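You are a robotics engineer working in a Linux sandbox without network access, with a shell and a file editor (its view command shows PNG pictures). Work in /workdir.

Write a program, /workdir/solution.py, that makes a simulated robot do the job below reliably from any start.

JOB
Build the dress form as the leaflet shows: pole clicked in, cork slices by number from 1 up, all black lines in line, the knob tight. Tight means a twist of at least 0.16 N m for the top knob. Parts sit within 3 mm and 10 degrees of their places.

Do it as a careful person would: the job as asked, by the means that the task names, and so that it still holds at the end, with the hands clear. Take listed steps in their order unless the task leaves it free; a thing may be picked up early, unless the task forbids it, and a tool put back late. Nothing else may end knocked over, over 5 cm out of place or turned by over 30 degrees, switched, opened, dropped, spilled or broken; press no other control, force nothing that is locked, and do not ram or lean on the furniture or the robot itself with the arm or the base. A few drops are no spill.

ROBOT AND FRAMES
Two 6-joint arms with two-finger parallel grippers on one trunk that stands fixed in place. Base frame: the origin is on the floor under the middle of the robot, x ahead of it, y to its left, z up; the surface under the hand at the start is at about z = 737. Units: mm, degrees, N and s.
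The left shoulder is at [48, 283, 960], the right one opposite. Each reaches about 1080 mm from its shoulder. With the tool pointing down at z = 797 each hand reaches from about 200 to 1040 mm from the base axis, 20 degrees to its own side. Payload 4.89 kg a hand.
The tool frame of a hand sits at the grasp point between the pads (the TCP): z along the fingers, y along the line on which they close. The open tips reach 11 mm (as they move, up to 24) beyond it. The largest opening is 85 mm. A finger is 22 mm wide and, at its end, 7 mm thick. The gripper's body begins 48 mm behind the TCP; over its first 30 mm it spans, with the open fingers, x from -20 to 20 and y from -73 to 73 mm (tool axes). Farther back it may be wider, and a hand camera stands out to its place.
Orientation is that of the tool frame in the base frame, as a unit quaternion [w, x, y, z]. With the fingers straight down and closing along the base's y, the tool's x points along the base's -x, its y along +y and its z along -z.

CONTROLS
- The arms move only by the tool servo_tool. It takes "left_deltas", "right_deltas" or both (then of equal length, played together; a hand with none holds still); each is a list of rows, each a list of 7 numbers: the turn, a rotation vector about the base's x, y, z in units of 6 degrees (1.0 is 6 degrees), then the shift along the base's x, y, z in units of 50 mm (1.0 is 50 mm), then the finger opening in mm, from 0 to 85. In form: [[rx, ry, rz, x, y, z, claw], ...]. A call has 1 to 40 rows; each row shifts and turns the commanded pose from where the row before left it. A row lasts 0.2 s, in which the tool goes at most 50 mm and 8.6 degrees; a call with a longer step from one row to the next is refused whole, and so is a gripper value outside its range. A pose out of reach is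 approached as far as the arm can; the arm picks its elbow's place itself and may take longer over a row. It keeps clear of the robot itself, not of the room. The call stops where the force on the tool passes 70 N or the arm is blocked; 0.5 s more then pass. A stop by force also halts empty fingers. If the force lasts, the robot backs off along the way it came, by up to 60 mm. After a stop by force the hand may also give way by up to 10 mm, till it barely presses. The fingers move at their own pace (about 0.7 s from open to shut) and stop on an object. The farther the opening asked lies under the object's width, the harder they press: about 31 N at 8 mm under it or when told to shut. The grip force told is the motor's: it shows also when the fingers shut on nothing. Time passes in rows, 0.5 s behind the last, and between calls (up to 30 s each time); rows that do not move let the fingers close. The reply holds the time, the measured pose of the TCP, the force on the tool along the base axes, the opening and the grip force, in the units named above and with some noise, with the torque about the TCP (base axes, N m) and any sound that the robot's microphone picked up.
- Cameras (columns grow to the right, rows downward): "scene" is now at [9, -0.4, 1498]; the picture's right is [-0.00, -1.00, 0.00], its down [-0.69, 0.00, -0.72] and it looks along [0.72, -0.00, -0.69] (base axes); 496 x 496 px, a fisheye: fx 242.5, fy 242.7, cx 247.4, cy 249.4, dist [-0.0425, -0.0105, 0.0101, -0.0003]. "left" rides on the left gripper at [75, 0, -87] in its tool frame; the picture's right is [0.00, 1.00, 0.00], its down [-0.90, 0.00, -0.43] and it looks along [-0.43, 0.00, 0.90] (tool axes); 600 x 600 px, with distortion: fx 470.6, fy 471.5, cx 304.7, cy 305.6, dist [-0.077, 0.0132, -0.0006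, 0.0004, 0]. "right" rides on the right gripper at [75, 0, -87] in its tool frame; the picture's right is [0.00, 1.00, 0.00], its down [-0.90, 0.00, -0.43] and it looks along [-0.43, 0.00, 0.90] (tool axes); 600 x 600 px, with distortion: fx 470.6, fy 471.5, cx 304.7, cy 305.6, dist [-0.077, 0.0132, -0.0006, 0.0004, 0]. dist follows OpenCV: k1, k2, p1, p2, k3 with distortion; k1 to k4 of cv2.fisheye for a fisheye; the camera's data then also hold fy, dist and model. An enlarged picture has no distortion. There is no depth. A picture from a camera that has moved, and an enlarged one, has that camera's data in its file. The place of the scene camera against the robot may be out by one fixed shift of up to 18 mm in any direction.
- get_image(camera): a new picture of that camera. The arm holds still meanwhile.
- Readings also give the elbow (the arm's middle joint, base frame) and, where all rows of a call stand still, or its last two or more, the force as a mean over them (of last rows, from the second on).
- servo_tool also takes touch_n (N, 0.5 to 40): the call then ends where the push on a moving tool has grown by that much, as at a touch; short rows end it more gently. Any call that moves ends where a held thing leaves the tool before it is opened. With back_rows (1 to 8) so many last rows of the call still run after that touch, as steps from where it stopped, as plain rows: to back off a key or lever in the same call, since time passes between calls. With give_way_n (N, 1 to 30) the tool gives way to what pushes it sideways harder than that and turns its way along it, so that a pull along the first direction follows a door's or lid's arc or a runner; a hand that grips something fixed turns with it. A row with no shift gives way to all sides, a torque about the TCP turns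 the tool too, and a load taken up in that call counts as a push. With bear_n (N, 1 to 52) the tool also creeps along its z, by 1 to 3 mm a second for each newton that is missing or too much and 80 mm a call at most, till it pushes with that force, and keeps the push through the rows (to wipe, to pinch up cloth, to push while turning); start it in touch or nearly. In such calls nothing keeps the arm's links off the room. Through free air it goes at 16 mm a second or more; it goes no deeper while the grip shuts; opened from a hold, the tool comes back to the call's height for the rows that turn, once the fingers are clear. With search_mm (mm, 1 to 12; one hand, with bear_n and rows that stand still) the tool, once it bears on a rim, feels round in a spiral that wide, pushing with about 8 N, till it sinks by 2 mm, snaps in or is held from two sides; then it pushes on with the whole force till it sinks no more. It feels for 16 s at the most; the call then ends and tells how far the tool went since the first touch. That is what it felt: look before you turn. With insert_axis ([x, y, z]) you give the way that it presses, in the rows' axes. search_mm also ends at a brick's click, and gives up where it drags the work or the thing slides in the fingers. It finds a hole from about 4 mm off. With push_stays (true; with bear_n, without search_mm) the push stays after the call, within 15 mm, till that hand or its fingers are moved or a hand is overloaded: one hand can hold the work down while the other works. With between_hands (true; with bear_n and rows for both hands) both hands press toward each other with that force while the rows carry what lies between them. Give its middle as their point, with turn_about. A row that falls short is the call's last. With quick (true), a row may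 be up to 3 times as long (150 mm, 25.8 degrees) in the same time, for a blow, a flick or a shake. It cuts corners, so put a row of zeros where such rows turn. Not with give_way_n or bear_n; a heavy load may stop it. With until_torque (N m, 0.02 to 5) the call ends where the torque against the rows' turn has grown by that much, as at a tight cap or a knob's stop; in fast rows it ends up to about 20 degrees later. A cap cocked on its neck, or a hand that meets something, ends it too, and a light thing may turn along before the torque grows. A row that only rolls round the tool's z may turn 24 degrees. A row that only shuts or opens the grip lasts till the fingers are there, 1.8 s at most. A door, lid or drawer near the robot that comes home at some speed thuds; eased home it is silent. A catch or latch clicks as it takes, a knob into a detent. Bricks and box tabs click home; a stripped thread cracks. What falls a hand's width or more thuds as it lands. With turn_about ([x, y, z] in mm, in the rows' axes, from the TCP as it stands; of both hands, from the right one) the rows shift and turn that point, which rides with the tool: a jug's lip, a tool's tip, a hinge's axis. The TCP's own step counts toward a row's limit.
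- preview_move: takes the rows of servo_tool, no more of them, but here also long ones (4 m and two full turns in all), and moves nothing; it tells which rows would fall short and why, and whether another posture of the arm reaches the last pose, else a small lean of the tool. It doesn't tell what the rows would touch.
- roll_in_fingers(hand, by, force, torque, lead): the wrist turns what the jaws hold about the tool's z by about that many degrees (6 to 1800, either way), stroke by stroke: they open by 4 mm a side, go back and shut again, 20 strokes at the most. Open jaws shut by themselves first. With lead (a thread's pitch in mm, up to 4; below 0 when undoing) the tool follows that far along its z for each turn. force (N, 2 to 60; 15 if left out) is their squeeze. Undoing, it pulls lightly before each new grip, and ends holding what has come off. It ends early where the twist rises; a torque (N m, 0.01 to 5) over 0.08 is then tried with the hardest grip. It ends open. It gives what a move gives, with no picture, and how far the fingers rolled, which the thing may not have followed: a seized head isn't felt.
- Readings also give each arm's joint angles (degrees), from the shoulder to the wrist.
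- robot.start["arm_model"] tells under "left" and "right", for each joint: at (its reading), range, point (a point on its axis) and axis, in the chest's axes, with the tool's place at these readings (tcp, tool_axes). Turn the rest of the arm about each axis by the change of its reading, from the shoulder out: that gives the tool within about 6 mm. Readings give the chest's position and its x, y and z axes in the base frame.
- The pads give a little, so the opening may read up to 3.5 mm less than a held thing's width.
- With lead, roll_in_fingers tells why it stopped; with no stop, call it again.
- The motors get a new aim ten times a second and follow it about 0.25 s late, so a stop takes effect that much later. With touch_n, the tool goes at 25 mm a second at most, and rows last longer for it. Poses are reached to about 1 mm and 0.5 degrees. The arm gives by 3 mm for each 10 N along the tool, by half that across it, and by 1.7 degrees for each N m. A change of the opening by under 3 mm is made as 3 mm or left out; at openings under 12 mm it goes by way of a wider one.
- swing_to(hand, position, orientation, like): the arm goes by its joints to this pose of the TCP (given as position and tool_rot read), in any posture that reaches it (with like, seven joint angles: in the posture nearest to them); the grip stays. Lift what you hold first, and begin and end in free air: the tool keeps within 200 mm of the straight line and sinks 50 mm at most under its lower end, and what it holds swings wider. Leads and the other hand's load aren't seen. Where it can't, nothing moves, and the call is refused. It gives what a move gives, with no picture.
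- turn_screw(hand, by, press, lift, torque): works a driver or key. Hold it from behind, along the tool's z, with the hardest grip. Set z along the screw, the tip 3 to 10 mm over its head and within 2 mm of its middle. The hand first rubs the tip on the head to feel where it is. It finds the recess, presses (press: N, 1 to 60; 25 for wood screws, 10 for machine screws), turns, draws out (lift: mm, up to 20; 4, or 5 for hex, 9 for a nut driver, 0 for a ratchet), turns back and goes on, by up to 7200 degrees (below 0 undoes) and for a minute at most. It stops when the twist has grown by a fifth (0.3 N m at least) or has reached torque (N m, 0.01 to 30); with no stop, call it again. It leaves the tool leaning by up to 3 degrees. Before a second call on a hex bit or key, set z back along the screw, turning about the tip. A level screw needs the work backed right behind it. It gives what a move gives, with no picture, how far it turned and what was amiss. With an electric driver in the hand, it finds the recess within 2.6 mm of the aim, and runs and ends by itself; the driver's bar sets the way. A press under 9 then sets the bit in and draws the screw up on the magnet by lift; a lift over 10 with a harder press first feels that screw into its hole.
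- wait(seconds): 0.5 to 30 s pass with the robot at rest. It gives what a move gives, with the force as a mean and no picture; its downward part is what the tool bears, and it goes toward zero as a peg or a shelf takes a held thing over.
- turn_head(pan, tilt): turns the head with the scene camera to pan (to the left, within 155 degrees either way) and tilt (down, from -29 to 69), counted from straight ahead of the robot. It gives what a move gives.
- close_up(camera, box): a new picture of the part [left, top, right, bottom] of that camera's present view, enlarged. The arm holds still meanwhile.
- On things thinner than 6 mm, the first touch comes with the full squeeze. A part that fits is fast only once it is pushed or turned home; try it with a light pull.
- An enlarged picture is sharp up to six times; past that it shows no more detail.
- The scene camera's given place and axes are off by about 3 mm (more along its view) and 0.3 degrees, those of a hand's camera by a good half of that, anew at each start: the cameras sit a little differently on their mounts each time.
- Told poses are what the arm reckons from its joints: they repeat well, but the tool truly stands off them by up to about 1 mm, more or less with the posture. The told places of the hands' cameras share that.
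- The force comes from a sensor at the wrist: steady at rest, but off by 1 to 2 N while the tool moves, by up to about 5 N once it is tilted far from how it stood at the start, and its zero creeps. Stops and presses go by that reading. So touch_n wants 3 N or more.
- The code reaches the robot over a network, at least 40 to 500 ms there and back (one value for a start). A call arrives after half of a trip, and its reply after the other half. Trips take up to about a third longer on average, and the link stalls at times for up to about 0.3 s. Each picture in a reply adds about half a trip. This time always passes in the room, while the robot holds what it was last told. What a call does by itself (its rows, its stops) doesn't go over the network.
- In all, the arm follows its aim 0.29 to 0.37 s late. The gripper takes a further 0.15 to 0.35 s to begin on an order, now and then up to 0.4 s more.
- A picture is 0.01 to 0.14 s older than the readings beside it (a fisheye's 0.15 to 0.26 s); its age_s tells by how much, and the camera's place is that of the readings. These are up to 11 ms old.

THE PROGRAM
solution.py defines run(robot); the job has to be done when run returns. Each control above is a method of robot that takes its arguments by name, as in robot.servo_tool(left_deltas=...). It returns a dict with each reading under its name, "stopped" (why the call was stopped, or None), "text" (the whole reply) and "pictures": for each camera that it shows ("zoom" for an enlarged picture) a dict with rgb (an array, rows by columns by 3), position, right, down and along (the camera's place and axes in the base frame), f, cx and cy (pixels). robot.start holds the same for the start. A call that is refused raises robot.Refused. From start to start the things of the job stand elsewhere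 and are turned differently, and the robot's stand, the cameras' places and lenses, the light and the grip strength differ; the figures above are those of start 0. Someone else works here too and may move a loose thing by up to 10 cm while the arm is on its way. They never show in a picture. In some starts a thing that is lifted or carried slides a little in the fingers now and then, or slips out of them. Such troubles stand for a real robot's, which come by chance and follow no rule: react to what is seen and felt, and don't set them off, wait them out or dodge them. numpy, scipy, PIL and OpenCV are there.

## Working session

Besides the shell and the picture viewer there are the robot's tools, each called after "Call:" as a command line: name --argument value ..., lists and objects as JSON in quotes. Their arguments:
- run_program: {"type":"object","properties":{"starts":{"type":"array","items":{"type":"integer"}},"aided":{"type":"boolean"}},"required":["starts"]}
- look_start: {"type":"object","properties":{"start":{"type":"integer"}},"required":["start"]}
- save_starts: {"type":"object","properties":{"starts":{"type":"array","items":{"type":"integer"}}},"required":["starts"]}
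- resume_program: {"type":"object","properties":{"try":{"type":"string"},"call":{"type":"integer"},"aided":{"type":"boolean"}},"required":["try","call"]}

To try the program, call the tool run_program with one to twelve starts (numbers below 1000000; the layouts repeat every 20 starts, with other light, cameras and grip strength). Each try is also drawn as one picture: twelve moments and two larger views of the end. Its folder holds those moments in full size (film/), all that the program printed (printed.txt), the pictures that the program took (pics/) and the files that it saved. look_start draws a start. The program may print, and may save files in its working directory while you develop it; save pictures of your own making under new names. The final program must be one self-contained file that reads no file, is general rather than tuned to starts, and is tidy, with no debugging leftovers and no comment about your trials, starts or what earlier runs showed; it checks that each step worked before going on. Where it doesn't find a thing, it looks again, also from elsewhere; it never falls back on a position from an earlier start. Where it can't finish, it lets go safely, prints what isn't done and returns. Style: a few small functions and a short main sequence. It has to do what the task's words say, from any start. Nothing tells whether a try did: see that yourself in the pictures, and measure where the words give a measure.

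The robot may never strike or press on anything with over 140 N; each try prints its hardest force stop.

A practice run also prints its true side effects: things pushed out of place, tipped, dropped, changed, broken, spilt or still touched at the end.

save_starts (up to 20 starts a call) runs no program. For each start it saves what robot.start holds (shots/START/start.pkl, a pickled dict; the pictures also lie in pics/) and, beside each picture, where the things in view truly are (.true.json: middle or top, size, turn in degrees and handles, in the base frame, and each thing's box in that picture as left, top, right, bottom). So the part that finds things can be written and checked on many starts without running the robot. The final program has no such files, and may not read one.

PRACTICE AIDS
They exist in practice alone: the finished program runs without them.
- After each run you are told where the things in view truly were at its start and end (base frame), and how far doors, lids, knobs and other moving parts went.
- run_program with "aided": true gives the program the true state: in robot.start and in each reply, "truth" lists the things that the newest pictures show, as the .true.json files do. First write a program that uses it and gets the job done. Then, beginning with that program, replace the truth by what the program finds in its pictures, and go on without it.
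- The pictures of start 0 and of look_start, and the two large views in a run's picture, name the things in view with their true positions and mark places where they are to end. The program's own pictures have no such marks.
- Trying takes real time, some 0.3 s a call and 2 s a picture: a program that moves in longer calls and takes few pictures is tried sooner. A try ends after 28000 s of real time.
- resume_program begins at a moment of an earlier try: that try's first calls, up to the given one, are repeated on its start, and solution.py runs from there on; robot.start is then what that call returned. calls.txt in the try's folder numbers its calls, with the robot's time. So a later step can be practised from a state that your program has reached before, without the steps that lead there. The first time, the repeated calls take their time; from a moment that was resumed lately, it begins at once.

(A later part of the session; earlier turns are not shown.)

View /tmp/a.png

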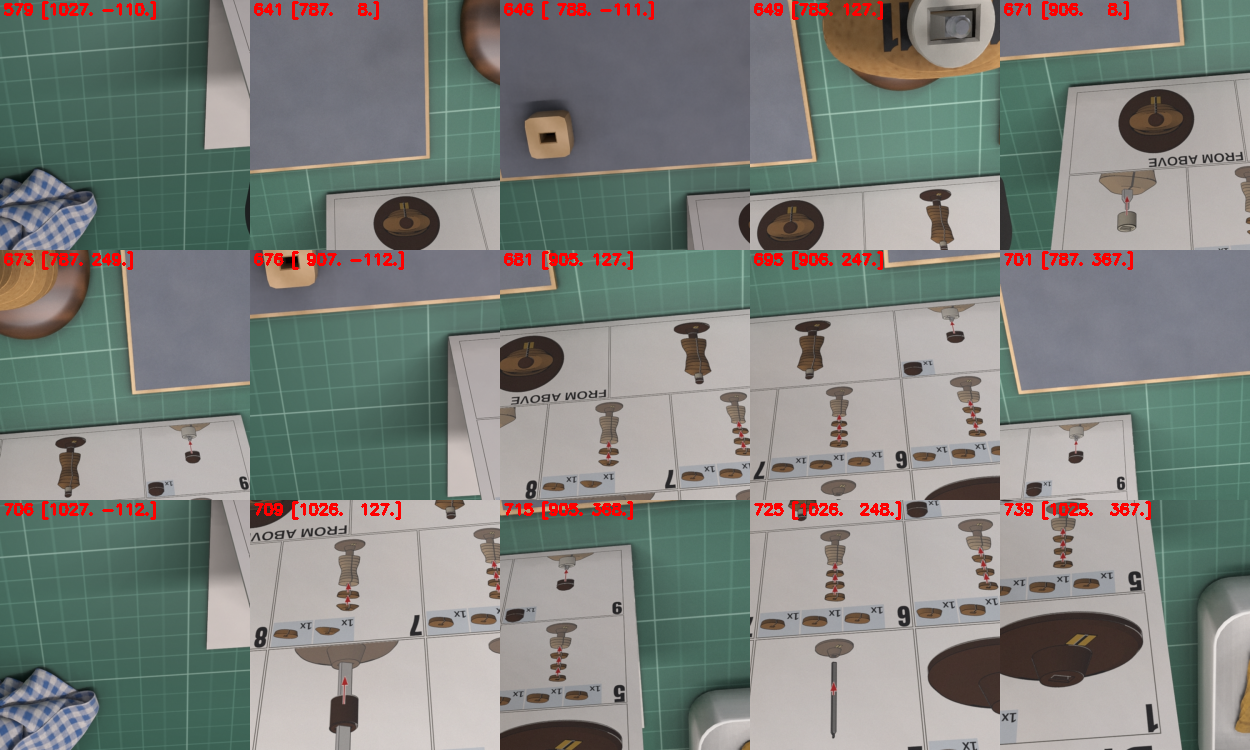

